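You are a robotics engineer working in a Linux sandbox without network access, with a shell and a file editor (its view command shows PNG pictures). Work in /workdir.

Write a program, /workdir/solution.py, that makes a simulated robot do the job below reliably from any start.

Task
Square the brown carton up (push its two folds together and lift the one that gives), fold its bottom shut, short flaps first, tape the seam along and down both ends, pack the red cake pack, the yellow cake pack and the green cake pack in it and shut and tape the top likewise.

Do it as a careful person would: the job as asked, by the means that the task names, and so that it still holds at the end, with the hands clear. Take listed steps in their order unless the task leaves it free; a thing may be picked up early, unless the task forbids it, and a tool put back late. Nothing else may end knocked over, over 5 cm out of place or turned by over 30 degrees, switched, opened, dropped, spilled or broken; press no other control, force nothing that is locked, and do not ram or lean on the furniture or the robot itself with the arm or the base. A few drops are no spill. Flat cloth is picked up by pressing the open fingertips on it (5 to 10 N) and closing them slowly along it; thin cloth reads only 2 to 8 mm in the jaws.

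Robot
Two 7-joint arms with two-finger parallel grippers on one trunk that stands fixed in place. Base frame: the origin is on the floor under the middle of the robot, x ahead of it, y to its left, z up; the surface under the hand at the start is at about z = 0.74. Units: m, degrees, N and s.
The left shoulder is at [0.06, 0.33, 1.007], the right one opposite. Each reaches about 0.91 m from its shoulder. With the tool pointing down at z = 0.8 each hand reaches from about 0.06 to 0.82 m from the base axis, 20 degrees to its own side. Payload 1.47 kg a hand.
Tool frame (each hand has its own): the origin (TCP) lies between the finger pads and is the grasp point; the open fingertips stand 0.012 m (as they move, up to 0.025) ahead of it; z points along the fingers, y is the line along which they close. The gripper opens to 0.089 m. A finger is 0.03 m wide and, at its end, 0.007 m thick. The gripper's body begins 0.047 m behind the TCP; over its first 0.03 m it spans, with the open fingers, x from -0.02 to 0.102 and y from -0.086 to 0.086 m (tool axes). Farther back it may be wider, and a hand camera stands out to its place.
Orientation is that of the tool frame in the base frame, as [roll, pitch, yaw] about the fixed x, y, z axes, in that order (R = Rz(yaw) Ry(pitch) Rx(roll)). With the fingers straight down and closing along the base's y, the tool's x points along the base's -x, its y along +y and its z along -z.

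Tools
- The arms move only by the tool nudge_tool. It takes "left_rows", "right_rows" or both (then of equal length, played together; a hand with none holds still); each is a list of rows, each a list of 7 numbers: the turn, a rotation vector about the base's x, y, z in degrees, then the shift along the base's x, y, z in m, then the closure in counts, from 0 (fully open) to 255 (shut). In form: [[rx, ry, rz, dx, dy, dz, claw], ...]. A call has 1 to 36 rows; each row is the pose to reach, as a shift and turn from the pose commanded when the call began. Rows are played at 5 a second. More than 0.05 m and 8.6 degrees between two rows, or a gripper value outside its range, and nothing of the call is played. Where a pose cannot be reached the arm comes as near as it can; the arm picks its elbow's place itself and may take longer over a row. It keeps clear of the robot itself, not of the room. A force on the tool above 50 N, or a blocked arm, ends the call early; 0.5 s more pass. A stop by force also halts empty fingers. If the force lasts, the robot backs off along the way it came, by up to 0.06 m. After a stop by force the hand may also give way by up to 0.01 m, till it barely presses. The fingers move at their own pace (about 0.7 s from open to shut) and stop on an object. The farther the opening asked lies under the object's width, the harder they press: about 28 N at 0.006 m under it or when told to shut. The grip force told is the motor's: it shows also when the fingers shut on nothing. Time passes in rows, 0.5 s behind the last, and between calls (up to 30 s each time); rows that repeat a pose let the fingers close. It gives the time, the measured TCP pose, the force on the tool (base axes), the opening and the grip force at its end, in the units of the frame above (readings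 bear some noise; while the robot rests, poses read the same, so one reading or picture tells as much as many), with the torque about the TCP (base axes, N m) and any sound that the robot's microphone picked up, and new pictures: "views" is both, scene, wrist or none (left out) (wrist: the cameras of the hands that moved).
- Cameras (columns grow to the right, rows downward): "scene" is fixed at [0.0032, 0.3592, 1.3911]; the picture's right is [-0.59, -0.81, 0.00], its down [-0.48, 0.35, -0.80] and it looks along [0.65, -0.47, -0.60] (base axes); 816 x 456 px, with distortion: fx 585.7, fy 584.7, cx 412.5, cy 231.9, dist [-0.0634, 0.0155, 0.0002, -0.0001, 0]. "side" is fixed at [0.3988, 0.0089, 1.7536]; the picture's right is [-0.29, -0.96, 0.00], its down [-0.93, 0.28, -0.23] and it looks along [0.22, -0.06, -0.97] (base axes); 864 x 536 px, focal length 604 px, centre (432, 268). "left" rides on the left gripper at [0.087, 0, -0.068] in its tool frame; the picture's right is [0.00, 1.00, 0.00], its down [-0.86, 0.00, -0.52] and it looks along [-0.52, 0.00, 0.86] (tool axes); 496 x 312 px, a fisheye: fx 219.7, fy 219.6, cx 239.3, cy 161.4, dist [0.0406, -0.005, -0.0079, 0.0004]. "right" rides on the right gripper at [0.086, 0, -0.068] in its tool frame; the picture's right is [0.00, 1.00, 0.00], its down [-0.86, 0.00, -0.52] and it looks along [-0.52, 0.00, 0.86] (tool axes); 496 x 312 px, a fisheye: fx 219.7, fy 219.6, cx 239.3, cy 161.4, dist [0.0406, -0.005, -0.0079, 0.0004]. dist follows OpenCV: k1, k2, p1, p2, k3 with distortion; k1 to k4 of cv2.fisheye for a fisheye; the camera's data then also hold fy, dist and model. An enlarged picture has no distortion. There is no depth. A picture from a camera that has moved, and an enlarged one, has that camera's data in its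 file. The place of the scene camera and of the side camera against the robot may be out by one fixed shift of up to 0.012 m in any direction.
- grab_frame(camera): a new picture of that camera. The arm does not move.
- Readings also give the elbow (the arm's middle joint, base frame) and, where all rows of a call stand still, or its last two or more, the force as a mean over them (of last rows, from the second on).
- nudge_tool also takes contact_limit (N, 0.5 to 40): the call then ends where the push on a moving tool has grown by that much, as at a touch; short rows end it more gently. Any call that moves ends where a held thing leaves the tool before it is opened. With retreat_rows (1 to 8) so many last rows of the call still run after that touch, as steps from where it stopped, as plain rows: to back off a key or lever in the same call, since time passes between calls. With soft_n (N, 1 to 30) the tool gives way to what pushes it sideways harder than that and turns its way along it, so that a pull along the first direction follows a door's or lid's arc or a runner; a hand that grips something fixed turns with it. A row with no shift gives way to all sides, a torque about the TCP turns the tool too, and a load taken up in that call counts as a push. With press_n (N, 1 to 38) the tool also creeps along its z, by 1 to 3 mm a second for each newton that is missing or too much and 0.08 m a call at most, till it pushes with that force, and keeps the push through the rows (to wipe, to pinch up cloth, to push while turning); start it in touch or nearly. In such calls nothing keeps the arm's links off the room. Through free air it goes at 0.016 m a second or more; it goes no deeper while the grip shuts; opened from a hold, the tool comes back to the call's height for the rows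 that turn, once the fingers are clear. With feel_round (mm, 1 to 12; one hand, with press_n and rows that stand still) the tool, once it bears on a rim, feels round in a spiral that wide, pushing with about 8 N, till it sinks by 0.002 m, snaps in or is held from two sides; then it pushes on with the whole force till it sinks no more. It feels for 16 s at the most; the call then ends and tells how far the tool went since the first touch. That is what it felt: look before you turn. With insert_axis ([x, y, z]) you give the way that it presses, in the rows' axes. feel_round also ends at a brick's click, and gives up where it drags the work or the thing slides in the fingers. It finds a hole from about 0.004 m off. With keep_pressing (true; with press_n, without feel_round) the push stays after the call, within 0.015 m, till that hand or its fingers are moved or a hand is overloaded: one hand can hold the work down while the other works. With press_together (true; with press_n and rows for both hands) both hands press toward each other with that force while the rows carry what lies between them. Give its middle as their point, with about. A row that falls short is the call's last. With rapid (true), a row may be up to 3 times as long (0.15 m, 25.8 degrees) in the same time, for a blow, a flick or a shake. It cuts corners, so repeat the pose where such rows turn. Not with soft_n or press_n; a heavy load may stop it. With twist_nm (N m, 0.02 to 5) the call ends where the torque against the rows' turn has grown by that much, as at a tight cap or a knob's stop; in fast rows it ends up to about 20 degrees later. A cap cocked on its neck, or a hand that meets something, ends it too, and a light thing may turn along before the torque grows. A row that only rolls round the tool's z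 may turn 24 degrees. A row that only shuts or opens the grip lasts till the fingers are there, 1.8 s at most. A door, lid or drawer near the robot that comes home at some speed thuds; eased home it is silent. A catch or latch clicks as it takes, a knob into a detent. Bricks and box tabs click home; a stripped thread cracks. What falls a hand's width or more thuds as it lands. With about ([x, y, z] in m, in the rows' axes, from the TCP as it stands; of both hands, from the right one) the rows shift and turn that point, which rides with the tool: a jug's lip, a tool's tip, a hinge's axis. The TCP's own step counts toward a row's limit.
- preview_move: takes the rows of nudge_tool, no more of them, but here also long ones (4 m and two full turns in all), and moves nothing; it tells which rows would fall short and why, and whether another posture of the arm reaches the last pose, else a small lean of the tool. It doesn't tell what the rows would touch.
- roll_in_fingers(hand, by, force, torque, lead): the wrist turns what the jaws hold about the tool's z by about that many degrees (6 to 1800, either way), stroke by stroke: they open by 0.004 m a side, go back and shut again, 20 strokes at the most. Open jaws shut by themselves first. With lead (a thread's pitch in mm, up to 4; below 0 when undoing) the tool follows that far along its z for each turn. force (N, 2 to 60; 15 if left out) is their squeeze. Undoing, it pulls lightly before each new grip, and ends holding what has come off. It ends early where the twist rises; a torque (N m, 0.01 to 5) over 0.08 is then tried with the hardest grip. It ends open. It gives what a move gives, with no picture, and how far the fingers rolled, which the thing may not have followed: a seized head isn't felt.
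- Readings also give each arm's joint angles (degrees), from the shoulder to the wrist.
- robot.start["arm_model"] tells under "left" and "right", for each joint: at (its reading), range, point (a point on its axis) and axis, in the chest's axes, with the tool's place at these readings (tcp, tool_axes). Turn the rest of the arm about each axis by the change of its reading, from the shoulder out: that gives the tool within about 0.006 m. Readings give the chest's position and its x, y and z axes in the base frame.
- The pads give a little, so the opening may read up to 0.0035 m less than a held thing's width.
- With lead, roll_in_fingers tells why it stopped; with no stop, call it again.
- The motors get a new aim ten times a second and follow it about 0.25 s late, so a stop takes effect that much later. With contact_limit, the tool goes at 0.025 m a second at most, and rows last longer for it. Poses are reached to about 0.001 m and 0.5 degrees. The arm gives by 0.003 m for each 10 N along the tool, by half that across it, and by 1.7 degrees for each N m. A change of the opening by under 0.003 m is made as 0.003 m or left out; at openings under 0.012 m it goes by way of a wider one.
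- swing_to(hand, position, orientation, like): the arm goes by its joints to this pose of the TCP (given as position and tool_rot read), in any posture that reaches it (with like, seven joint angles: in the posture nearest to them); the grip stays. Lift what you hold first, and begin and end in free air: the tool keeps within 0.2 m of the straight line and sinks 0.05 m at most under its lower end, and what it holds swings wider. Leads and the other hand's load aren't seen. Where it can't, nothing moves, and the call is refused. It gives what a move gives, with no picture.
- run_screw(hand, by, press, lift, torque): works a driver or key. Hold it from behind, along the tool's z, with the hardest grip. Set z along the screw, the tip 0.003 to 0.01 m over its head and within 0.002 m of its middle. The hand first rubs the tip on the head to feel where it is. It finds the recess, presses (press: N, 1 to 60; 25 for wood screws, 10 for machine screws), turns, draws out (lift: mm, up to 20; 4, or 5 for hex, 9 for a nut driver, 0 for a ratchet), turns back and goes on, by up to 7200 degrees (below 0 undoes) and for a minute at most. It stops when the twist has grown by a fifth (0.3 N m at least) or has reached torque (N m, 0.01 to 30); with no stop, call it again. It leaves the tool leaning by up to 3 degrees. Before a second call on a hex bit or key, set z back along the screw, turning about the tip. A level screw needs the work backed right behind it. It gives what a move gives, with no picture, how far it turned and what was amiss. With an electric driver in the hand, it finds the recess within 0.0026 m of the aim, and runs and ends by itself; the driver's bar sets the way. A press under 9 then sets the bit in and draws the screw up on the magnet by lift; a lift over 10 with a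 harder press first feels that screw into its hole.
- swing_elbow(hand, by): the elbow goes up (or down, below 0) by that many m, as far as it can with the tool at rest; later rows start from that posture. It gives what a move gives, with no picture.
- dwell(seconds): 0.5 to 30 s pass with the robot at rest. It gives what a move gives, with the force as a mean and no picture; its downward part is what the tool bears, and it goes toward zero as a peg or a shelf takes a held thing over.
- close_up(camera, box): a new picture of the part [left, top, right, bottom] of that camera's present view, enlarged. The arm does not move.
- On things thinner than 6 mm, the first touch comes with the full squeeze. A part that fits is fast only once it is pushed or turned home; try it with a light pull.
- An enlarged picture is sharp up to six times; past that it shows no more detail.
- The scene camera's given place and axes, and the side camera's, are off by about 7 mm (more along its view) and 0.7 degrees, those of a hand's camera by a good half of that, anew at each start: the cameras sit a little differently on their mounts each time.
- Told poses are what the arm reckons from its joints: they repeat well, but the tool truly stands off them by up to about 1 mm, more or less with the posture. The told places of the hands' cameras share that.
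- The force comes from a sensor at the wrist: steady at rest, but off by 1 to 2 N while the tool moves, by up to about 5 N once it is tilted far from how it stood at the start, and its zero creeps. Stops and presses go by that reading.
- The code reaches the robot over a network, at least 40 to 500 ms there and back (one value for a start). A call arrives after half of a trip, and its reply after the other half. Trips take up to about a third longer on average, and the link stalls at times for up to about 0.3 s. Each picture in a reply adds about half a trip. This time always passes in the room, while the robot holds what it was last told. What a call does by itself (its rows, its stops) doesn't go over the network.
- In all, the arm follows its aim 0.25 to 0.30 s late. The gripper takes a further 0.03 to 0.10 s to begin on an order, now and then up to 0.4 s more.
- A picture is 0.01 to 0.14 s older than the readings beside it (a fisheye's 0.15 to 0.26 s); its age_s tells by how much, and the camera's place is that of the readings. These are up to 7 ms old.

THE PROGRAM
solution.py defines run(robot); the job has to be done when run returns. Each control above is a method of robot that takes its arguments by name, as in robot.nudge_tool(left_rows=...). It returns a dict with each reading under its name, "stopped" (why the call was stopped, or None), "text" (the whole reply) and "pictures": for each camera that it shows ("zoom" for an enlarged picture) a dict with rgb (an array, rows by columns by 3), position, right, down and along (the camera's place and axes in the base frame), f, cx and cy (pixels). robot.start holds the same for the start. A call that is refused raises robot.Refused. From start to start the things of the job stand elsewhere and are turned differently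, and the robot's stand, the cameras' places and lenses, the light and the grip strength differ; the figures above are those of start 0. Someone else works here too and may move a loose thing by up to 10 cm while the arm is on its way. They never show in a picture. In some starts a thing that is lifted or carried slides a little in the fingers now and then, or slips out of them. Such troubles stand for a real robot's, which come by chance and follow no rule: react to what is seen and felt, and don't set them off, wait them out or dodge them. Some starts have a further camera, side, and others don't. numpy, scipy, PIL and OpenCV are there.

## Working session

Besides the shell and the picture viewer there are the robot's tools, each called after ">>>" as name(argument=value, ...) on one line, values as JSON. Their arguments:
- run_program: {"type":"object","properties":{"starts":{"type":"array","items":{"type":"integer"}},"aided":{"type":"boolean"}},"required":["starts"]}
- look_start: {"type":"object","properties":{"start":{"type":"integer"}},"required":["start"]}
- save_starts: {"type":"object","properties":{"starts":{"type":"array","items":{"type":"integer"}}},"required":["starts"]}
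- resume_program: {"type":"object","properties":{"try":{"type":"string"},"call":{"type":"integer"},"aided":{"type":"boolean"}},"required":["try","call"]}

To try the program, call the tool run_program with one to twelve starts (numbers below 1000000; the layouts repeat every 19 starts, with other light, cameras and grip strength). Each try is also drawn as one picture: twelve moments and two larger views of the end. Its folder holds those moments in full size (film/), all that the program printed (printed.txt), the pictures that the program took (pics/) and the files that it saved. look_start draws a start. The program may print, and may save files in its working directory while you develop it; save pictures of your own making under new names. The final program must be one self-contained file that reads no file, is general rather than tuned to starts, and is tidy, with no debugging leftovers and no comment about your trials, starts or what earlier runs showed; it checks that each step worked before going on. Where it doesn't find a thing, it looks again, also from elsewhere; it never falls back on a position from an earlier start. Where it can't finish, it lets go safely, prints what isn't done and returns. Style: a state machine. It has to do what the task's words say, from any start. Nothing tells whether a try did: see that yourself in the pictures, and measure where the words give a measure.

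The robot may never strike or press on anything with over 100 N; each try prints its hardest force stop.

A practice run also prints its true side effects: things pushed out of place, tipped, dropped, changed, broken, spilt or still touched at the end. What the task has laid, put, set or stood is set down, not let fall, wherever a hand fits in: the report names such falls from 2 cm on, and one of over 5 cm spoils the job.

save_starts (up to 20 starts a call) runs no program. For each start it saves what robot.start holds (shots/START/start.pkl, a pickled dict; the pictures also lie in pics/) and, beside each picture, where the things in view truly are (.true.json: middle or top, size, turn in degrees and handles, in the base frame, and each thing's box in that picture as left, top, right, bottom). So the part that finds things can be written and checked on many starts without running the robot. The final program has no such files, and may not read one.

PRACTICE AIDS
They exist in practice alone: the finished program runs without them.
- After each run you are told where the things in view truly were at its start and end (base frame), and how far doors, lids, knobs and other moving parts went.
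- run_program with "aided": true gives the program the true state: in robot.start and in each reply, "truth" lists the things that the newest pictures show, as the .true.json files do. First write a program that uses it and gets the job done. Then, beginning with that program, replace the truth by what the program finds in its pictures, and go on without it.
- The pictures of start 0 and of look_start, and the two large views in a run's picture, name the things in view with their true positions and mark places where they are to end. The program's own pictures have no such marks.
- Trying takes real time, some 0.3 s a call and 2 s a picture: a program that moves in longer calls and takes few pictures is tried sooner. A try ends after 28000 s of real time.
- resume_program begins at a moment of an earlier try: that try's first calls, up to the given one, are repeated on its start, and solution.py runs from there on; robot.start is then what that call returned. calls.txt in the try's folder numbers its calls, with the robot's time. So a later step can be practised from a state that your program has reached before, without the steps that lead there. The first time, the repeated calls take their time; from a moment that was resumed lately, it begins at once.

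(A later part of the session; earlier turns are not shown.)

```bash
cd /workdir && cat dev/f_job.py | sed -n 800,1180p
```

```text
        self.expect((65, 65, *carton.numbers[6:]), (8, 8, 4, 4))
        require(min(felt) > 1.2, 'a short flap was not felt')
        return 'fold_long'

    def fold_long(self):
        """The right hand holds the short flaps down while the left folds the near flap; then it folds the far one."""
        hands, carton = self.hands, self.carton
        self.look(carton)
        (along, across), room = carton.level_axes(), self.room(carton)
        hinges = (carton.hinge(LEFT)[0] + carton.hinge(RIGHT)[0]) / 2

        def crosswise(z, toward):
            return frame(z, np.cross(along, z) * np.sign(np.cross(along, z) @ toward))

        def hold(right, far, side, offset):
            R = crosswise(lean(along, right, across, far), side * across)
            p = hinges + offset * across + Z * (0.004 - 0.05 * sin(right)) - R[:, 2] * fingertip(0)
            return [Pose(p - back * R[:, 2], R, 0) for back in (0.11, 0.05, -0.008)]

        swung = [carton.folded(115, a)[8 + NEAR] for a in (30, 60, 90)]
        holders = hands.plans('right', itertools.product((0, 8), (-8, 0, 8, 16), (-1, 1), (0.025, 0.035, 0.045)),
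                              hold, room, [carton.folded(115)] * 2 + [[*carton.folded(115), *swung]])
        begin = carton.numbers[4 + NEAR]
        by_edge = not carton.other_end_shut
        angles = np.linspace(begin if by_edge else begin - 15, 90, 11)

        def fold_near(nearer, left, aside):
            R, (hinge, inward) = crosswise(lean(-across, nearer, -along, left), -across), carton.hinge(NEAR)
            poses = [flap_pose(carton, NEAR, a, R, 255, aside=aside) for a in angles]
            if by_edge:
                for k, a in enumerate(angles):
                    radius = FLAP - np.interp(a, [25, 45], [0.004, 0.002])
                    on_edge = hinge + aside * along + (Z * cos(a) + inward * sin(a)) * radius - R[:, 2] * fingertip(255)
                    poses[k] = shifted(poses[k], np.interp(a, [40, 65], [1, 0]) * (on_edge - poses[k].p))
            return [shifted(poses[0], 0.03 * Z if by_edge else -0.03 * across), *poses]

        folders = hands.plans('left', itertools.product((20, 30, 40), (0, 10, 20, 30, 40), (0, -0.02)), fold_near, room,
                              [carton.folded(100, max(a, begin) + 3) for a in (begin, *angles)])
        folder, holder = hands.pair(folders, holders).values()
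        far_angles = np.linspace(carton.numbers[4 + FAR] - 15, 90, 9)

        def fold_far(farther, right, facing):
            R = frame(lean(across, farther, along, right), turn(Z, facing) @ across)
            poses = [flap_pose(carton, FAR, a, R, 225, aside=folder.option[2]) for a in far_angles]
            return [shifted(poses[0], np.interp(far_angles[0], [-45, -15], [0.027, 0.008]) * across), *poses]

        options = itertools.product((-10, 0, 10, 20), (0, 15, 30, 45), (0, -45, -90, -135, 45))
        closer = hands.plan('right', options, fold_far, room,
                            [carton.folded(90, 90, max(a, far_angles[0] + 15) + 5) for a in (-90, *far_angles)],
                            [folder.balls[-1]] * 10)
        self.approach(left=folder, right=holder)
        self.confirm(carton, *HANDS)
        zeros = {h: hands.force(h) for h in HANDS}
        hands.move(0.08, right=holder.poses[1:])
        require(hands.push('right', -Z, zeros['right']) > 1.2, 'the short flaps are not felt under the right hand')
        hands.move(0.05, left=folder.poses[1:])
        hands.move(0.1, right=holder.poses[1::-1])
        hands.press('left', -Z, 9, zeros['left'])
        hands.travel('right', closer, [*room, *carton.folded(90, 90)])
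        zeros['right'] = hands.force('right')
        hands.move(0.06, right=closer.poses[1:])
        hands.press('right', -Z, 7, zeros['right'])
        hands.wait(10)
        off = (0.04, 0.015), (0.08, 0.05), (0.12, 0.06)
        hands.move(0.1, **{h: [shifted(hands.aim[h], z * Z + c * s * across) for z, c in off]
                           for h, s in zip(HANDS, (-1, 1))})
        self.expect((87, 87, 50, 50), (2, 2, 15, 15))
        return 'take_gun'

    # ------------------------------------------------------------------------------------------ taping

    def firm_grip(self):
        """The grip that has the gun's handle in the jaws and the palm behind it."""
        return Held(self.gun, 'right', [-0.075, -0.0175, 0.03], 48)

    def gun_grasps(self):
        poses = [self.firm_grip().hand_for(*self.gun.pose(), 60, z) for z in (0.1, 0.055, 0, 0.02, 0.045)]
        return self.hands.plans('right', [()], lambda: poses, self.room(self.gun), seeds=80)

    def taping_ways(self, held):
        """The seam, the gun's way along it, and the left hand's ways to hold the flaps: first astride, then beside it.

        The more the gun is raked at the first wall, the better it presses."""
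        hands, carton = self.hands, self.carton
        across, room, shut = carton.level_axes()[1], self.room(carton, self.gun), carton.folded(90, 90, 90)

        def pin(s, toward, tilt, facing):
            out = turn(Z, toward) @ seam.ahead
            R = frame(lean(out, tilt), turn(Z, facing) @ out)
            return [tips_on(seam.point(s, z) + (0.05 + z / 3) * across, Z, R, 225) for z in (0.04, 0.004, 0)]

        def straddle(s, tilt, side):
            R = frame(lean(seam.ahead, tilt), side * seam.ahead)
            return [tips_on(seam.point(s, z), Z, R, claw) for z, claw in ((0.1, 0), (0.05, 20), (0.02, 95), (0, 95))]

        rakes = (112,), (100,), (88,)
        ways = hands.plans('right', rakes, lambda rake: Seam(carton, held, rake).route(), room, seeds=80)
        for way in sorted(ways, key=lambda way: -way.score - 0.03 * way.option[0])[:4]:
            seam = Seam(carton, held, *way.option)
            with contextlib.suppress(NoWay):
                second = hands.plan('left', itertools.product((-0.03, 0, 0.03, 0.06, 0.08), (-25, -40, -55, -70, -90),
                                                              (25, 38, 50, 60), (0, 180)),
                                    pin, room, [shut] * 3, [np.vstack(way.balls[6:])] * 3)
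                first = hands.plan('left', itertools.product((0.06, 0.075), (25, 35, 45), (-1, 1)), straddle, room,
                                   [carton.folded(90, a, a) for a in (50, 50, 75, 90)], [np.vstack(way.balls[:7])] * 4,
                                   second.postures[0])
                return seam, way, first, second
        raise NoWay('the arms have no clear way along the seam')

    def take_gun(self):
        """Take the gun in a posture from which it can be carried low to the carton."""
        hands, held = self.hands, self.firm_grip()
        self.look(self.carton)
        require(self.carton.numbers[6:].min() > 25, 'a long flap stands up again')
        self.look(self.gun, ['right'], (60, 90, 120, 150))
        ways = self.gun_grasps()
        with hands.laden('right', held.balls()):
            way = hands.handiest('right', ways, self.taping_ways(held)[1].postures[0], self.room(self.gun), -1)
        self.pick_up(held, way, 255)
        return 'tape'

    def lay(self, seam, stations, inward, zero):
        """Roll the tape on from the first of these stations to the last, and once more if it is not heard to unroll."""
        hands, widest = self.hands, seam.gun.squeezed + 0.0006
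        for again in (True, False):
            hands.heard = ''
            hands.press('right', inward, seam.FORCE, zero, seam.give(stations[0], inward), widest)
            for last, station in zip(stations, stations[1:]):
                give = seam.give(station, inward)
                depth = (hands.aim['right'].p - seam.pose(last).p) @ inward
                depth += seam.FORCE * (give - seam.give(last, inward))
                hands.move(0.035, right=[shifted(seam.pose(station), depth * inward)])
                hands.press('right', inward, seam.FORCE, zero, give, widest)
            if 'rip' in hands.heard or not again:
                return
            hands.move(0.05, right=[shifted(seam.pose(station), -0.004 * inward) for station in stations[::-1]])
            self.feel()

    def tape(self):
        """One strip: up the right wall, along the seam and down the left wall, while the left hand holds the flaps."""
        hands, carton = self.hands, self.carton
        self.feel()
        seam, way, first, second = self.taping_ways(self.held)
        ahead = seam.ahead
        self.approach(left=first, right=way)
        self.confirm(carton, 'left')
        self.feel()
        zero = hands.force('left')
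        hands.move(0.06, left=first.poses[1:])
        hands.press('left', -Z, 20, zero)

        hands.move(0.08, right=[*seam.route()[:2], seam.pose(seam.up[0], -0.004)])
        self.lay(seam, seam.up, ahead, hands.force('right'))
        hands.move(0.04, right=[seam.pose(seam.up[1], -0.002), seam.pose(seam.up[1], 0, 0.017),
                                seam.pose(seam.over[0], -0.007, 0.004), seam.pose(seam.over[0], 0, 0.004)])
        zero = hands.force('right')
        self.lay(seam, seam.over[:3], -Z, zero)
        hands.shift('left', 0.05 * Z + 0.02 * ahead, 0.06)
        hands.travel('left', second, [*self.room(carton), *carton.folded(90, 90, 90)])
        hands.move(0.06, left=second.poses[1:2])
        hands.press('left', -Z, 20, hands.force('left'))
        self.lay(seam, seam.over[2:], -Z, zero)
        hands.move(0.04, right=[seam.pose(seam.over[-1], 0.012, 0.002), seam.pose(seam.down[0], 0.003, 0.016),
                                seam.pose(seam.down[0], 0.004)])
        self.count['strips', carton.other_end_shut] += 1
        self.lay(seam, seam.down, -ahead, hands.force('right'))
        hands.heard = ''
        hands.move(0.05, right=[seam.pose(seam.down[1], 0.005), *seam.route()[-2:]])
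        for extra in (0.13, 0.16):
            if 'snap' not in hands.heard:
                hands.move(0.05, right=[seam.pose(seam.down[1], 0.025, extra)])
        hands.move(0.08, left=second.poses[:1])
        self.expect((90,) * 4, 2)
        return 'return_gun'

    def return_gun(self):
        self.park('left')
        self.put_back()
        return 'check_tape'

    def tape_shown(self, views):
        """Whether tape shows at points along the seam and down the end walls, in views from the left and the right."""
        carton = self.carton
        shut = self.sight(views, carton.with_flaps((90,) * 4, 2))
        ajar = self.sight(views, carton.with_flaps((87, 87, 52, 52), (2, 2, 5, 5)))
        require(shut.found() and shut.is_shut() and shut.quality > ajar.quality, 'the carton is not seen shut')
        carton.become(shut)
        (along, across), top = carton.level_axes(), carton.middle() + (LONG_HINGE + BOARD / 2) * Z
        seam, wall = top + np.outer(np.linspace(-0.096, 0.096, 12), along), top - np.outer((0.016, 0.028, 0.04), Z)
        return np.concatenate([np.any([view.shows_tape(seam, across) for view in views], axis=0),
                               *(view.shows_tape(wall + (LENGTH / 2 + BOARD) * out, across)
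                                 for view, out in zip(views, (-along, along)))])

    def check_tape(self):
        """The flaps must lie flat, with tape all along the seam and down both end walls; else another strip follows."""
        carton, along, taped = self.carton, self.carton.level_axes()[0], np.zeros(18, bool)
        for aside, tilts in (((-10, 0, 15), (25, 35)), ((-25, 25), (30, 40)), ((-15, 0, 20, 40), (20, 30))):
            with contextlib.suppress(NoWay):
                self.watch(tilts=tilts, left=(carton.middle() - 0.03 * along, bearing(-along) + np.array(aside)),
                           right=(carton.middle() + 0.03 * along, -bearing(along) + np.array(aside)))
                taped |= self.tape_shown(self.views(*HANDS))
            if taped.all():
                break
        if not taped.all() and self.count['strips', carton.other_end_shut] < 3:
            return 'straighten' if self.astray() else 'take_gun'
        if not taped.all():
            self.flawed.append('top' if carton.other_end_shut else 'bottom')
        self.ends_taped = 1 + carton.other_end_shut
        return 'done' if carton.other_end_shut else 'turn_over'

    # ------------------------------------------------------------------------------------------ packing

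    def spread_flaps(self):
        """Bend both long flaps outward, so that the hand and its camera fit in between them."""
        hands, carton = self.hands, self.carton
        self.look(carton)
        if self.astray():
            return 'straighten'
        if carton.numbers[6:].max() < -15 or self.count['spreads'] >= 3:
            return 'check_packs'
        self.count['spreads'] += 1
        along, across = carton.level_axes()

        def plans(hand, flap, out, side):
            begin, aside = carton.numbers[4 + flap], 0.012 * side @ along
            angles = np.linspace(begin + 12, -45 - 8 * self.count['spreads'], 7)

            def make(early, late, sideways, facing):
                leans = [lean(out, np.interp(a, [-55, 10], [late, early]), side, sideways) for a in angles]
                poses = [flap_pose(carton, flap, a, frame(z, turn(Z, facing) @ out), 255, -1, aside, 0.05)
                         for a, z in zip(angles, leans)]
                return [shifted(poses[0], 0.07 * Z), *poses]

            options = itertools.product((-8, 0), (0, 15), (15, 25, 35), (0, -45, 45, -90, 90))
            return hands.plans(hand, options, make, self.room(carton),
                               [carton.folded(0, min(a, begin), min(a, begin)) for a in (begin, *angles)])

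        ways = hands.pair(plans('left', NEAR, -across, -along), plans('right', FAR, across, along))
        self.approach(**ways)
        self.confirm(carton, *HANDS)
        hands.move(0.06, **{h: ways[h].poses[1:] for h in HANDS})
        hands.wait(2)
        hands.move(0.06, **{h: [shifted(hands.aim[h], 0.08 * Z)] for h in HANDS})
        self.expect((*carton.numbers[4:6], -24, -24), (4, 4, 12, 12))
        return 'spread_flaps'

    def contents(self):
        return [pack for pack in self.packs if pack.colour in self.packed]

    def note_pack(self, pack):
        """Note whether a pack lies in the carton, and where."""
        along, across = (axis @ (pack.middle() - self.carton.middle()) for axis in self.carton.level_axes())
        self.packed.pop(pack.colour, None)
        if abs(along) < LENGTH / 2 and abs(across) < WIDTH / 2:
            self.packed[pack.colour] = along
        pack.floor = 2 * BOARD * (pack.colour in self.packed)

    def in_the_way(self):
        """The packs in the carton that leave too little room in its middle, each with the end (-1, 1) it belongs at."""
        packs = sorted(self.contents(), key=lambda pack: self.packed[pack.colour])
        ends = (-1, 1) if len(packs) == 2 else [np.sign(s) for s in self.packed.values()]
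        return [(pack, end) for pack, end in zip(packs, ends)
                if end * self.packed[pack.colour] - pack.size[1] / 2 < 0.0435]

    def check_packs(self):
        """See how the packs lie in the carton."""
        carton = self.carton
        views = self.look(carton, tilts=(0, 8))
        for pack in self.contents():
            place = carton.middle() + self.packed[pack.colour] * carton.level_axes()[0]
            pack.numbers = np.array([*place[:2], carton.numbers[2] + 90])
        for pack in self.contents():
            sighting = self.sight(views, pack)
            if sighting.found():
                pack.become(sighting)
            elif not pack.looks_right(views):
                self.look(pack, any_shape=True)
            self.note_pack(pack)
        if len(self.packed) == len(self.packs):
            return 'fold_short'
        return 'push_pack' if self.in_the_way() and self.count['pushes', len(self.packed)] < 3 else 'pack'

    def push_pack(self):
        """One hand pushes a pack to its end of the carton with shut fingers, while the other backs that wall."""
        hands, carton, (pack, end) = self.hands, self.carton, self.in_the_way()[0]
        self.count['pushes', len(self.packed)] += 1
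        (along, across), here, room = carton.level_axes(), self.packed[pack.colour], self.room(carton)
        out, (pusher, backer) = end * along, HANDS[::int(end)]
        askew = abs(wrap(pack.numbers[2] - carton.numbers[2] + 90, 180))
        behind = min([pack.size[1] / 2 + 0.021 + 0.0003 * askew,
                      *(abs(s - here) / 2 for s in self.packed.values() if s != here)])
        stroke = LENGTH / 2 - pack.size[1] - 0.002 + behind - end * here

        def push(side, pitch):
            R = frame(lean(-side * across, pitch), side * across)
            tips = pack.middle() + 0.004 * Z - behind * out - R[:, 2] * fingertip(255)
            return [Pose(tips + s * out + z * Z, R, 255) for s, z in ((0, 0.19), (0, 0.035), (0, 0), (stroke, 0))]

        def back(raised, side, aside):
            R = frame(-out * cos(raised) - Z * sin(raised), side * Z)
            wall = carton.middle() + (LENGTH / 2 + BOARD) * out + aside * across
            return [edge_at(wall + gap * out + z * Z, R, side, 85) for gap, z in ((0.045, 0.03), (0.002, 0))]

        ways = {pusher: hands.plans(pusher, itertools.product((-1, 1), (5, 11, 17, 24)), push, room,
                                    [carton.boxes()] * 4),
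                backer: hands.plans(backer, itertools.product((25, 35, 45, 55), (-1, 1), (0, -0.02, 0.02)), back, room,
                                    [carton.boxes()] * 2)}
        ways = hands.pair(ways['left'], ways['right'])
        self.approach(**ways)
        self.confirm(carton, *HANDS)
        hands.move(0.08, **{h: ways[h].poses[1:2] for h in HANDS})
        above, _, beside, pushed = ways[pusher].poses
        require(not hands.move(0.03, touch=5, **{pusher: [beside]}),
                f'the fingers do not go down beside the {pack.name}')
        hands.move(0.03, touch=5, **{pusher: [pushed]})
        hands.move(0.08, **{pusher: [shifted(hands.aim[pusher], z * Z - 0.025 * out) for z in (0, 0.19)],
                            backer: ways[backer].poses[:1]})
        self.packed[pack.colour] = end * (LENGTH - pack.size[1]) / 2
        return 'check_packs'

    def pack(self):
        """Put the next pack into the carton, crosswise and near its middle. If no hand can take it, slide it first."""
        hands, carton = self.hands, self.carton
        pack = next(pack for pack in self.packs if pack.colour not in self.packed)
        self.look(pack, [self.hand_at(pack)], (60, 90, 120, 150))
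        places = list(self.packed.values())
        s = np.mean(places) if len(places) == 2 else -0.018 if sum(places) > 0 else 0.018
        floor = carton.middle() + s * carton.level_axes()[0] - (SHORT_HINGE - BOARD / 2) * Z
        wide, opened, closed = (claw_for(pack.size[1] + gap) for gap in (0.024, 0.01, -0.004))

        def grasp(hand, pitch, offset):
            return Held(pack, hand, [offset, 0, pack.size[2] - 0.003], pitch)

        def way_in(held, side, claw):
            return [held.hand_for(turn(Z, carton.numbers[2] + side * 90), floor, claw, z)
                    for z in (0.2, 0.13, 0.07, 0.012, 0)]

        def way_to(held, spin):
            return [held.hand_for(turn(Z, pack.numbers[2] + spin), pack.pose()[1], wide, z)
                    for z in (0.09, 0.04, 0, 0.02, 0.05)]

        able, choices = [], []
        for hand in HANDS:
            for place in hands.plans(hand, itertools.product((-1, 1), (12, 18, 24), (0, -0.012, 0.012)),
                                     lambda side, *how: way_in(grasp(hand, *how), side, opened),
                                     self.room(carton, pack), [carton.boxes()] * 5)[:1]:
                able.append(hand)
                held = grasp(hand, *place.option[1:])
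                picks = hands.plans(hand, [(held, 0), (held, 180)], way_to, self.room(pack), seeds=60)
                choices += [(pick, place) for pick in picks[:1]]
        require(able, 'no hand has a clear way into the carton', NoWay)
        span, room = pack.size[1] / 2 + 0.026, 0.004 * (1 + self.count['grasps', pack.colour])
        cramped = distance(footprints([pack.numbers], (-0.035, 0.035), (-span, span)), self.others(pack)).min() < room
        strained = all(pick.margins.min() < 0.1 for pick, _ in choices)
        if (cramped or strained) and self.slide_pack(pack, lambda body: (
                shortfall(0.6, np.min([self.reach(hand, body.mean(1)) for hand in able], 0))
                + shortfall(distance(body, self.others(pack)).min(1), 0.06))):
            return 'pack'
        require(choices, f'no hand has a clear way to the {pack.name}', NoWay)
        pick, place = max(choices, key=lambda ways: ways[0].score + ways[1].score)
        (held, spin), side = pick.option, place.option[0]
        self.count['grasps', pack.colour] += 1
        pack.numbers[2] += spin
        self.pick_up(held, pick, closed)
        self.approach(**{held.hand: place._replace(poses=way_in(held, side, closed))})
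        self.confirm(carton, *HANDS)
        self.feel()
        above, *_, down = way_in(held, side, closed)
        hands.move(0.06, **{held.hand: [above]})
        touched = hands.move(0.03, touch=3.5, **{held.hand: [shifted(down, -0.02 * Z)]})
        require(touched and hands.aim[held.hand].p[2] < floor[2] + pack.size[2] + 0.019,
                f'the {pack.name} does not come to rest on the floor')
        self.unload(turn(Z, carton.numbers[2] + 90), floor)
        self.packed[pack.colour], pack.floor = s, 2 * BOARD
        hands.grip(held.hand, opened)
        hands.move(0.08, **{held.hand: [above._replace(claw=opened)]})
        return 'check_packs'


def run(robot):
    Job(robot).run()
```

```bash
cd /workdir && cat dev/f_head.py && sed -n 1,330p dev/f_eyes.py
```

```text
"""Square up a flat carton, fold and tape its bottom, pack three cake packs in it, fold and tape its top.

The job is a state machine (class Job). Below it lie the two arms with a clearance model and a planner
(Arm, Hands), and the eyes, which fit models made of boxes to the hand cameras' pictures (View, Thing).
Lengths are in metres, angles in degrees, forces in newtons, all in the base frame unless said otherwise.
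"""
import collections
import contextlib
import copy
import functools
import itertools
import re

import cv2
import numpy as np
from scipy.sparse.csgraph import dijkstra
from scipy.spatial.transform import Rotation

X, Y, Z = EYE = np.eye(3)
HANDS = ('left', 'right')
OTHER = dict(zip(HANDS, HANDS[::-1]))
TABLE = 0.74

# The carton: length and width between its folds, the board, the flaps, and how far their hinges lie from its middle.
LENGTH, WIDTH, BOARD, FLAP = 0.210, 0.160, 0.003, 0.081
LONG_HINGE, SHORT_HINGE = 0.0457, 0.0417
PACK = np.array([0.135, 0.056, 0.038])
PACKS = ('red', 'yellow', 'green')
LEFT, RIGHT, NEAR, FAR = range(4)

Pose = collections.namedtuple('Pose', 'p R claw')
Way = collections.namedtuple('Way', 'poses postures balls option margins score')


class Trouble(Exception):
    """A step did not come out as it should."""


class NoWay(Trouble):
    """No move was found for a step, and none was made."""


def require(condition, otherwise, kind=Trouble):
    if not condition:
        raise kind(otherwise)


# ---------------------------------------------------------------------------------------------- geometry

def sin(angle):
    return np.sin(np.radians(angle))


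def cos(angle):
    return np.cos(np.radians(angle))


def unit(v):
    v = np.asarray(v, float)
    return v / np.linalg.norm(v, axis=-1, keepdims=True)


def turn(axis, angle):
    K = np.cross(EYE, unit(axis))
    return EYE + sin(angle) * K + (1 - cos(angle)) * K @ K


def heading(angle):
    return np.array([cos(angle), sin(angle), 0.0])


def bearing(v):
    return np.degrees(np.arctan2(v[1], v[0]))


def wrap(angle, period=360):
    return (angle + period / 2) % period - period / 2


def shortfall(value, wanted):
    return np.maximum(wanted - value, 0)


def frame(z, x_hint):
    """Axes with this z, and x as near to x_hint as can be."""
    z = unit(z)
    x = unit(x_hint - z * (z @ x_hint))
    return np.column_stack([x, np.cross(z, x), z])


def lean(toward, angle, also_toward=X, also_angle=0):
    """The tool's z when it points down and the wrist leans over in one or two level directions."""
    return unit(-Z - toward * sin(angle) / cos(angle) - also_toward * sin(also_angle) / cos(also_angle))


def box(centre, axes, size):
    """A box as a 3 x 5 array: its axes, its centre and its half sizes."""
    return np.column_stack([axes, centre, np.asarray(size, float) / 2])


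def placed(boxes, axes, origin):
    boxes = np.array(boxes, float)
    boxes[:, :, :4] = axes @ boxes[:, :, :4]
    boxes[:, :, 3] += origin
    return boxes


def disc(centre, radius, height):
    return [box(centre, turn(Z, a), [2.01 * radius * cos(11.25), 2.01 * radius * sin(11.25), height])
            for a in np.arange(0, 180, 22.5)]


def corners(boxes):
    signs = np.array(list(itertools.product((-1, 1), repeat=3)))
    return np.concatenate([b[:, 3] + (signs * b[:, 4]) @ b[:, :3].T for b in boxes])


def distance(points, boxes):
    """From each point to the nearest box; below 0 inside."""
    least = np.ones(points.shape[:-1])
    for b in boxes:
        out = np.abs((points - b[:, 3]) @ b[:, :3]) - b[:, 4]
        deepest = np.maximum(np.maximum(out[..., 0], out[..., 1]), out[..., 2])
        out = np.maximum(out, 0)
        least = np.minimum(least, np.sqrt(np.einsum('...i,...i', out, out)) + np.minimum(deepest, 0))
    return least


def inside(points, outline):
    """How far within a convex outline on the table the points lie."""
    normals = unit((np.roll(outline, -1, 0) - outline) @ [[0, 1], [-1, 0]])
    normals *= np.sign((outline.mean(0) - outline[0]) @ normals[0])
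    return (points[..., :2] @ normals.T - (outline * normals).sum(1)).min(-1)


def first_hit(origin, rays, boxes):
    """How far each ray goes before it meets a box."""
    least = np.full(len(rays), np.inf)
    for b in boxes:
        start, pace = (origin - b[:, 3]) @ b[:, :3], rays @ b[:, :3] + 1e-12
        one, other = (-b[:, 4] - start) / pace, (b[:, 4] - start) / pace
        enter, leave = np.minimum(one, other).max(1), np.maximum(one, other).min(1)
        least = np.where((enter <= leave) & (enter > 0), np.minimum(least, enter), least)
    return least


# ---------------------------------------------------------------------------------------------- eyes

class Camera:
    """What is learnt about a hand's camera: how it sits on its mount, and how it shows the table's colour."""
    spread = np.array([0.007] * 3 + [0.004] * 3)

    def __init__(self):
        self.numbers = np.zeros(6)
        self.table_tint = np.array([-0.32, -0.13])


class View:
    """A fisheye picture, its colours sorted into kinds, and the part of it that the robot does not hide."""

    def __init__(self, picture, camera, balls):
        self.camera, self.picture = camera, picture
        self.told_axes = np.column_stack([picture['right'], picture['down'], picture['along']])
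        self.focal = np.array([picture['f'], picture['fy']])
        self.middle = np.array([picture['cx'], picture['cy']])
        self.rgb = picture['rgb'].astype(np.float32)
        self.free = self.unhidden(balls)
        self.kinds = self.sort_colours()

    def pose(self):
        twist, shift = np.split(self.camera.numbers, 2)
        axes = self.told_axes @ Rotation.from_rotvec(twist).as_matrix()
        return self.picture['position'] + self.told_axes @ shift, axes

    def bend(self, angle):
        return angle * np.polyval([*self.picture['dist'][::-1], 1], angle * angle)

    def pixels(self, points):
        origin, axes = self.pose()
        d = (points - origin) @ axes
        off = np.hypot(d[..., 0], d[..., 1]) + 1e-12
        angle = np.minimum(np.arctan2(off, d[..., 2]), 1.4)
        return d[..., :2] * (self.bend(angle) / off)[..., None] * self.focal + self.middle

    def read(self, image, points):
        """The image's values where these points show; 0 outside it."""
        uv = self.pixels(points).reshape(-1, 2).astype(np.float32)
        count = len(uv)
        uv = np.resize(uv, (count // 1024 + 1, 1024, 2))
        values = cv2.remap(image, uv, None, cv2.INTER_LINEAR).reshape(-1, *image.shape[2:])[:count]
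        return values.reshape(points.shape[:-1] + image.shape[2:])

    def unhidden(self, balls):
        rows, columns = self.rgb.shape[:2]
        pixels = np.stack(np.meshgrid(np.arange(0.5, columns, 2), np.arange(0.5, rows, 2)), -1)
        grid = (pixels - self.middle) / self.focal
        off = np.linalg.norm(grid, axis=-1, keepdims=True) + 1e-9
        angles = np.linspace(0, 1.4, 100)
        angle = np.interp(off, self.bend(angles), angles)
        origin, axes = self.pose()
        rays = np.concatenate([grid / off * np.sin(angle), np.cos(angle)], -1) @ axes.T
        free = angle[..., 0] < 1.06
        for *centre, radius in balls:
            to = centre - origin
            if to @ to > (radius + 0.012) ** 2:
                free &= rays @ to < np.sqrt(to @ to - (radius + 0.006) ** 2)
        free = cv2.resize(free.astype(np.float32), (columns, rows), interpolation=cv2.INTER_NEAREST)
        free[:2] = free[-2:] = free[:, :2] = free[:, -2:] = 0
        return free

    def sort_colours(self):
        """Maps from 0 to 1, from red and blue against green, taken relative to the table top."""
        smooth = cv2.GaussianBlur(self.rgb, (0, 0), 0.8) + 8
        tint = np.log(smooth[..., [0, 2]] / smooth[..., 1:2])
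        for reach in (0.17, 0.08):
            top = (np.abs(tint - self.camera.table_tint).max(-1) < reach) & (smooth[..., 1] > 45) & (self.free > 0)
            if top.mean() > 0.04:
                self.camera.table_tint = np.median(tint[top], axis=0)
        red, blue = np.moveaxis(tint - self.camera.table_tint, -1, 0)

        def above(value, low, high):
            return np.clip((value - low) / (high - low), 0, 1).astype(np.float32)

        def around(at_red, at_blue, wide_red, wide_blue):
            return 1 - above(np.hypot((red - at_red) / wide_red, (blue - at_blue) / wide_blue), 0.6, 1.4)

        lit = above(smooth.max(-1), 22, 34)
        table, card = around(0.02, 0, 0.17, 0.10) * lit, around(0.48, -0.17, 0.20, 0.15) * lit
        warm = above(red, 0.2, 0.36) * above(-blue, 0, 0.1)
        return {'table': table, 'card': card, 'carton': warm * (1 - above(red - blue, 1.5, 1.8)) * lit,
                'tape': above(red, 0.5, 0.6) * above(-blue, 0.3, 0.45),
                'pack': (1 - table) * (1 - card),
                'white': around(0.32, 0.08, 0.15, 0.13) * above(smooth[..., 1], 60, 90),
                'blue': above(blue - red / 2, 0.15, 0.35) * above(blue, 0.1, 0.25) * lit,
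                'red': above(red + blue / 2, 0.55, 0.8),
                'yellow': above(-blue - red, 0, 0.2) * above(red, 0.2, 0.35),
                'green': above(-blue - red / 2, 0.08, 0.22) * (1 - above(red, 0.1, 0.25))}

    def shows_tape(self, points, across):
        """Whether the carton is more orange at these points than beside them, or else shines there."""
        def colour(offset):
            spots = points[:, None] + offset * np.array([-1.25, -1, -0.75, 0.75, 1, 1.25])[:, None] * across
            return np.log(np.median(self.read(self.rgb, spots), axis=1) + 8)

        red, _, blue = (colour(0.012) - colour(0.046)).T
        return (red - blue > 0.15) | (blue > 0.17)

    def grain(self, sights):
        """The size of a pixel at the ends of these lines of sight, but no finer than the models are."""
        return np.maximum(np.linalg.norm(sights, axis=1) / self.focal[0], 0.0012)

    def edges(self, kind, points, outward, reach):
        """How far outward from each point that kind of colour ends, whether it does, and whether it could show."""
        steps = np.arange(-reach - 4, reach + 5)
        pixel = self.grain(points - self.pose()[0])
        lines = points[:, None] + steps[:, None] * (outward * pixel[:, None])[:, None]
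        colour, free = self.read(self.kinds[kind], lines), self.read(self.free, lines) > 0.99
        windows = np.lib.stride_tricks.sliding_window_view
        drop = windows(colour, 9, 1) @ np.array([1, 2, 2, 1, 0, -1, -2, -2, -1]) / 6 * windows(free, 9, 1).all(-1)
        best = (drop * (1 - 0.3 * np.abs(steps[4:-4]) / reach)).argmax(1)
        each = np.arange(len(points))
        rgb = windows(self.read(self.rgb, lines), 7, 1)[each, best + 1]
        inner, outer = rgb[..., 0], rgb[..., -1]
        share = np.einsum('nck,nc->nk', rgb[..., 1:-1] - outer[..., None], inner - outer)
        share = np.clip(share / (((inner - outer) ** 2).sum(1, keepdims=True) + 1e-6), 0, 1)
        place = best - reach - 2.5 + share.sum(1)
        return place * pixel, drop[each, best] > 0.35, free[:, reach:reach + 9].all(1)


class Plan:
    """Views laid together as maps from above."""
    CELL = 0.005
    XS, YS = np.arange(0.1, 1.25, CELL), np.arange(-0.95, 0.75, CELL)

    def __init__(self, views):
        self.views, self.maps = views, {}

    def map(self, kind, height):
        """How much each place at this height shows in that kind of colour; a fifth where no view shows it."""
        if (kind, height) not in self.maps:
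            points = np.stack(np.broadcast_arrays(self.XS[:, None], self.YS, TABLE + height), -1)
            sums = sum(v.read(np.dstack([v.kinds[kind] * v.free, v.free]), points) for v in self.views)
            self.maps[kind, height] = (sums[..., 0] + 0.01) / (sums[..., 1] + 0.05)
        return self.maps[kind, height]

    def table(self):
        """The outline of the table top."""
        top = cv2.morphologyEx((self.map('table', 0) > 0.6).astype(np.uint8), cv2.MORPH_OPEN, np.ones((5, 5)))
        _, labels, stats, _ = cv2.connectedComponentsWithStats(top)
        rows, columns = np.nonzero(top * (stats[labels, cv2.CC_STAT_AREA] > 0.03 * top.sum()))
        return cv2.convexHull(np.column_stack([self.XS[rows], self.YS[columns]]).astype(np.float32))[:, 0].astype(float)

    def candidates(self, thing, table, reach, count=3):
        """Places and yaws on the table, within reach of where the thing was, at which its pattern fits best."""
        places = np.stack(np.broadcast_arrays(self.XS[:, None], self.YS), -1)
        on_table = (inside(places, table) > 0.015) & (np.linalg.norm(places - thing.numbers[:2], axis=-1) < reach)
        cells = int(max(np.abs(patch[2]).max() for patch in thing.pattern()) * 1.25 / self.CELL) + 1
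        x, y = np.mgrid[-cells:cells + 1, -cells:cells + 1] * self.CELL
        scores = np.zeros((len(thing.yaws), *on_table.shape), np.float32)
        for score, yaw in zip(scores, thing.yaws):
            u, v = x * cos(yaw) + y * sin(yaw), y * cos(yaw) - x * sin(yaw)
            for kind, height, (u0, u1, v0, v1), weight in thing.pattern():
                patch = (u0 < u) & (u < u1) & (v0 < v) & (v < v1)
                score += weight * cv2.filter2D(self.map(kind, height), -1, patch / patch.sum())
        scores *= on_table
        found = []
        for _ in range(count):
            k, i, j = np.unravel_index(scores.argmax(), scores.shape)
            found.append((scores[k, i, j], [self.XS[i], self.YS[j], thing.yaws[k]]))
            alike = np.abs(wrap(thing.yaws - thing.yaws[k], thing.period)) < 25
            scores[alike, max(i - 5, 0):i + 6, max(j - 5, 0):j + 6] = 0
        return [place for score, place in found if score > 0.7 * found[0][0]]


class Thing:
    """A model made of boxes, each with its kind of colour. Its numbers begin with x, y and yaw."""
    name, spread, tolerance = 'thing', np.array([0.05, 0.05, 20]), 0.007
    yaws, period, least_seen, least_quality = np.arange(-180, 0, 6), 180, 25, 0.55

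    def __init__(self, *numbers):
        self.numbers = np.array(numbers, float)
        self.quality = self.seen = 0
        self.kinds = np.array([kind for kind, _ in self.parts()])
        self.marks = np.array([[i, axis, *np.insert(signs, axis, (2 * k + 1) / count - 1)]
                               for i, (kind, b) in enumerate(self.parts()) if kind
                               for axis, count in enumerate(np.rint(b[:, 4] / 0.006).astype(int))
                               for signs in itertools.product((-1.0, 1.0), repeat=2) for k in range(count)])

    def parts(self):
        """Kinds and boxes, in its own frame. The boxes of a kind make one outline, in the colour of its first word.

        A box without a kind only hides what is behind it."""
        raise NotImplementedError

    def pattern(self):
        """What it shows from above: kinds of colour, heights, rectangles in its own frame, and weights."""
        raise NotImplementedError

    def pose(self):
        return turn(Z, self.numbers[2]), np.array([*self.numbers[:2], TABLE])

    def boxes(self):
        return placed([b for _, b in self.parts()], *self.pose())

    def bulk(self):
        """The boxes to keep clear of."""
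        return self.boxes()

    def middle(self):
        return self.boxes()[0, :, 3]

    def found(self):
        return self.quality > self.least_quality and self.seen >= self.least_seen

    def merit(self):
        return self.quality ** 2 * self.seen ** 0.5

    def looks_right(self, views):
        """Whether the outline that was found is this thing's and not another's."""
        return True

    def shapes(self):
        """Other shapes that it may have taken."""
        return []

    def apart_from(self, other):
        x, y, yaw = self.numbers[:3] - other.numbers[:3]
        return np.hypot(x, y) > self.tolerance or abs(yaw) > 6

    def become(self, other):
        vars(self).update(vars(other))

    def mark_points(self, boxes, which):
        """Places along the boxes' edges, and the directions of those edges."""
        marks = self.marks[which]
        b = boxes[marks[:, 0].astype(int)]
        return (b[:, :, 3] + np.einsum('nij,nj->ni', b[:, :, :3], marks[:, 2:] * b[:, :, 4]),
                b[np.arange(len(b)), :, marks[:, 1].astype(int)])

    def sight(self, view, others, reach):
        """Which marks lie on an outline found in the view, the planes through the camera in which it was found,
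        and how many marks should show."""
        boxes, (eye, axes) = self.boxes(), view.pose()
        chosen, planes, due = [np.zeros(0, int)], [np.zeros((0, 3))], 0
        for kind in sorted(set(self.kinds) - {''}):
            which = np.flatnonzero(self.kinds[self.marks[:, 0].astype(int)] == kind)
            points, along = self.mark_points(boxes, which)
            across = np.cross(along, unit(points - eye))
            slanted, across = np.linalg.norm(across, axis=1) > 0.3, unit(across + 1e-9)
            hits = np.isfinite([first_hit(eye, unit(points + s * across - eye), boxes[self.kinds == kind])
                                for s in (-0.006, -0.0015, 0.0015, 0.006)])
            side = (np.array([1, 1, -1, -1]) @ hits / 2).astype(int) * slanted
            which, points, along, outward = (a[side != 0] for a in (which, points, along, across * side[:, None]))
            hiding, away = [*others, *boxes[self.kinds != kind]], np.linalg.norm(points - eye, axis=1)
            clear = np.all([first_hit(eye, unit(points + s * outward - eye), hiding) > away - 0.006
                            for s in (-0.004, 0.004)], axis=0)
            if clear.any():
                offset, found, shows = view.edges(kind.split()[0], points, outward, reach)
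                chosen.append(which[found & clear])
                planes.append((unit(np.cross(along, points + offset[:, None] * outward - eye)) @ axes)[found & clear])
                due += (shows & clear).sum()
        return np.concatenate(chosen), np.concatenate(planes), due


def adjust(things, views, others, reaches=(20, 12, 6, 3, 3), cameras=()):
    """Change the numbers of the things, and of the cameras, till the outlines lie on the edges in the views."""
    owners = [*things, *cameras]
    first, spread = (np.concatenate([getattr(o, name) for o in owners]) for name in ('numbers', 'spread'))
    cuts = np.cumsum([len(o.numbers) for o in owners])[:-1]

    def misses(change):
        for owner, numbers in zip(owners, np.split(first + change * spread, cuts)):
            owner.numbers = numbers
        poses, found = [v.pose() for v in views], []
        for thing, sights in zip(things, sightings):
            boxes, parts = thing.boxes(), []
            for view, (eye, axes), (which, planes, _) in zip(views, poses, sights):
                lines = thing.mark_points(boxes, which)[0] - eye
                parts.append((lines @ axes * planes).sum(1) / view.grain(lines))
            found.append(np.concatenate(parts))
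        return found

    change, one = np.zeros(len(first)), np.eye(len(first))
    for reach in reaches:
        hiding = [[*others, *(b for other in things if other is not thing for b in other.boxes())] for thing in things]
        sightings = [[thing.sight(view, boxes, reach) for view in views] for thing, boxes in zip(things, hiding)]
        miss = np.concatenate(misses(change))
        slope = np.array([np.concatenate(misses(change + 0.01 * e)) - miss for e in one]) / 0.01
        step = 0 * change
        for scale in (1, 0.5, 0.3, 0.2, 0.2):
            weighted = slope * 0.5 / (1 + ((miss + step @ slope) / (scale * reach)) ** 2)
            step = np.linalg.solve(weighted @ slope.T + one, -weighted @ miss - change)
        change = change + step
        left = misses(change)
    for thing, sights, miss in zip(things, sightings, left):
        thing.seen = sum(due for _, _, due in sights)
        thing.quality = (np.abs(miss) < 1.5).sum() / (thing.seen + 5)


def locate(thing, views, others, table, reach):
    """A copy of the thing, fitted where it was or wherever else within reach of there it fits better."""
    was, fits = thing.numbers, []
    for x, y, yaw in [was[:3], *Plan(views).candidates(thing, table, reach)]:
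        fit = copy.copy(thing)
        fit.numbers = guess = np.array([x, y, was[2] + wrap(yaw - was[2], thing.period), *was[3:]])
        adjust([fit], views, others)
        stayed = all(abs(drift) < most for drift, most in zip(fit.numbers - guess, (0.1, 0.1, 35, 30)))
        fit.quality *= stayed and fit.looks_right(views)
        fits.append(fit)
    return max(fits, key=Thing.merit)


def share(views, kind, points, hiding=()):
    """How much these points show in that kind of colour, in the views in which they are not hidden."""
    shown = chances = 0
    for view in views:
        colour, free = np.moveaxis(view.read(np.dstack([view.kinds[kind] * view.free, view.free]), points), -1, 0)
        if len(hiding):
            sights = points - view.pose()[0]
            free = np.where(first_hit(view.pose()[0], sights, hiding) < 1, colour, free)
        shown, chances = shown + colour, chances + free
    return shown / np.maximum(chances, 2)


def fitted(guesses, views, others):
    """These guesses at a thing, each adjusted to the views, the best first."""
    for guess in guesses:
        adjust([guess], views, others)
    return sorted(guesses, key=Thing.merit, reverse=True)


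class Block(Thing):
    """A box of one kind of colour, in any pose. Its numbers: where its middle is, and a turn about it."""
    spread, least_seen, least_quality = np.array([0.03] * 3 + [0.3] * 3), 70, 0.55

    def __init__(self, kind, solid, roll=0):
```

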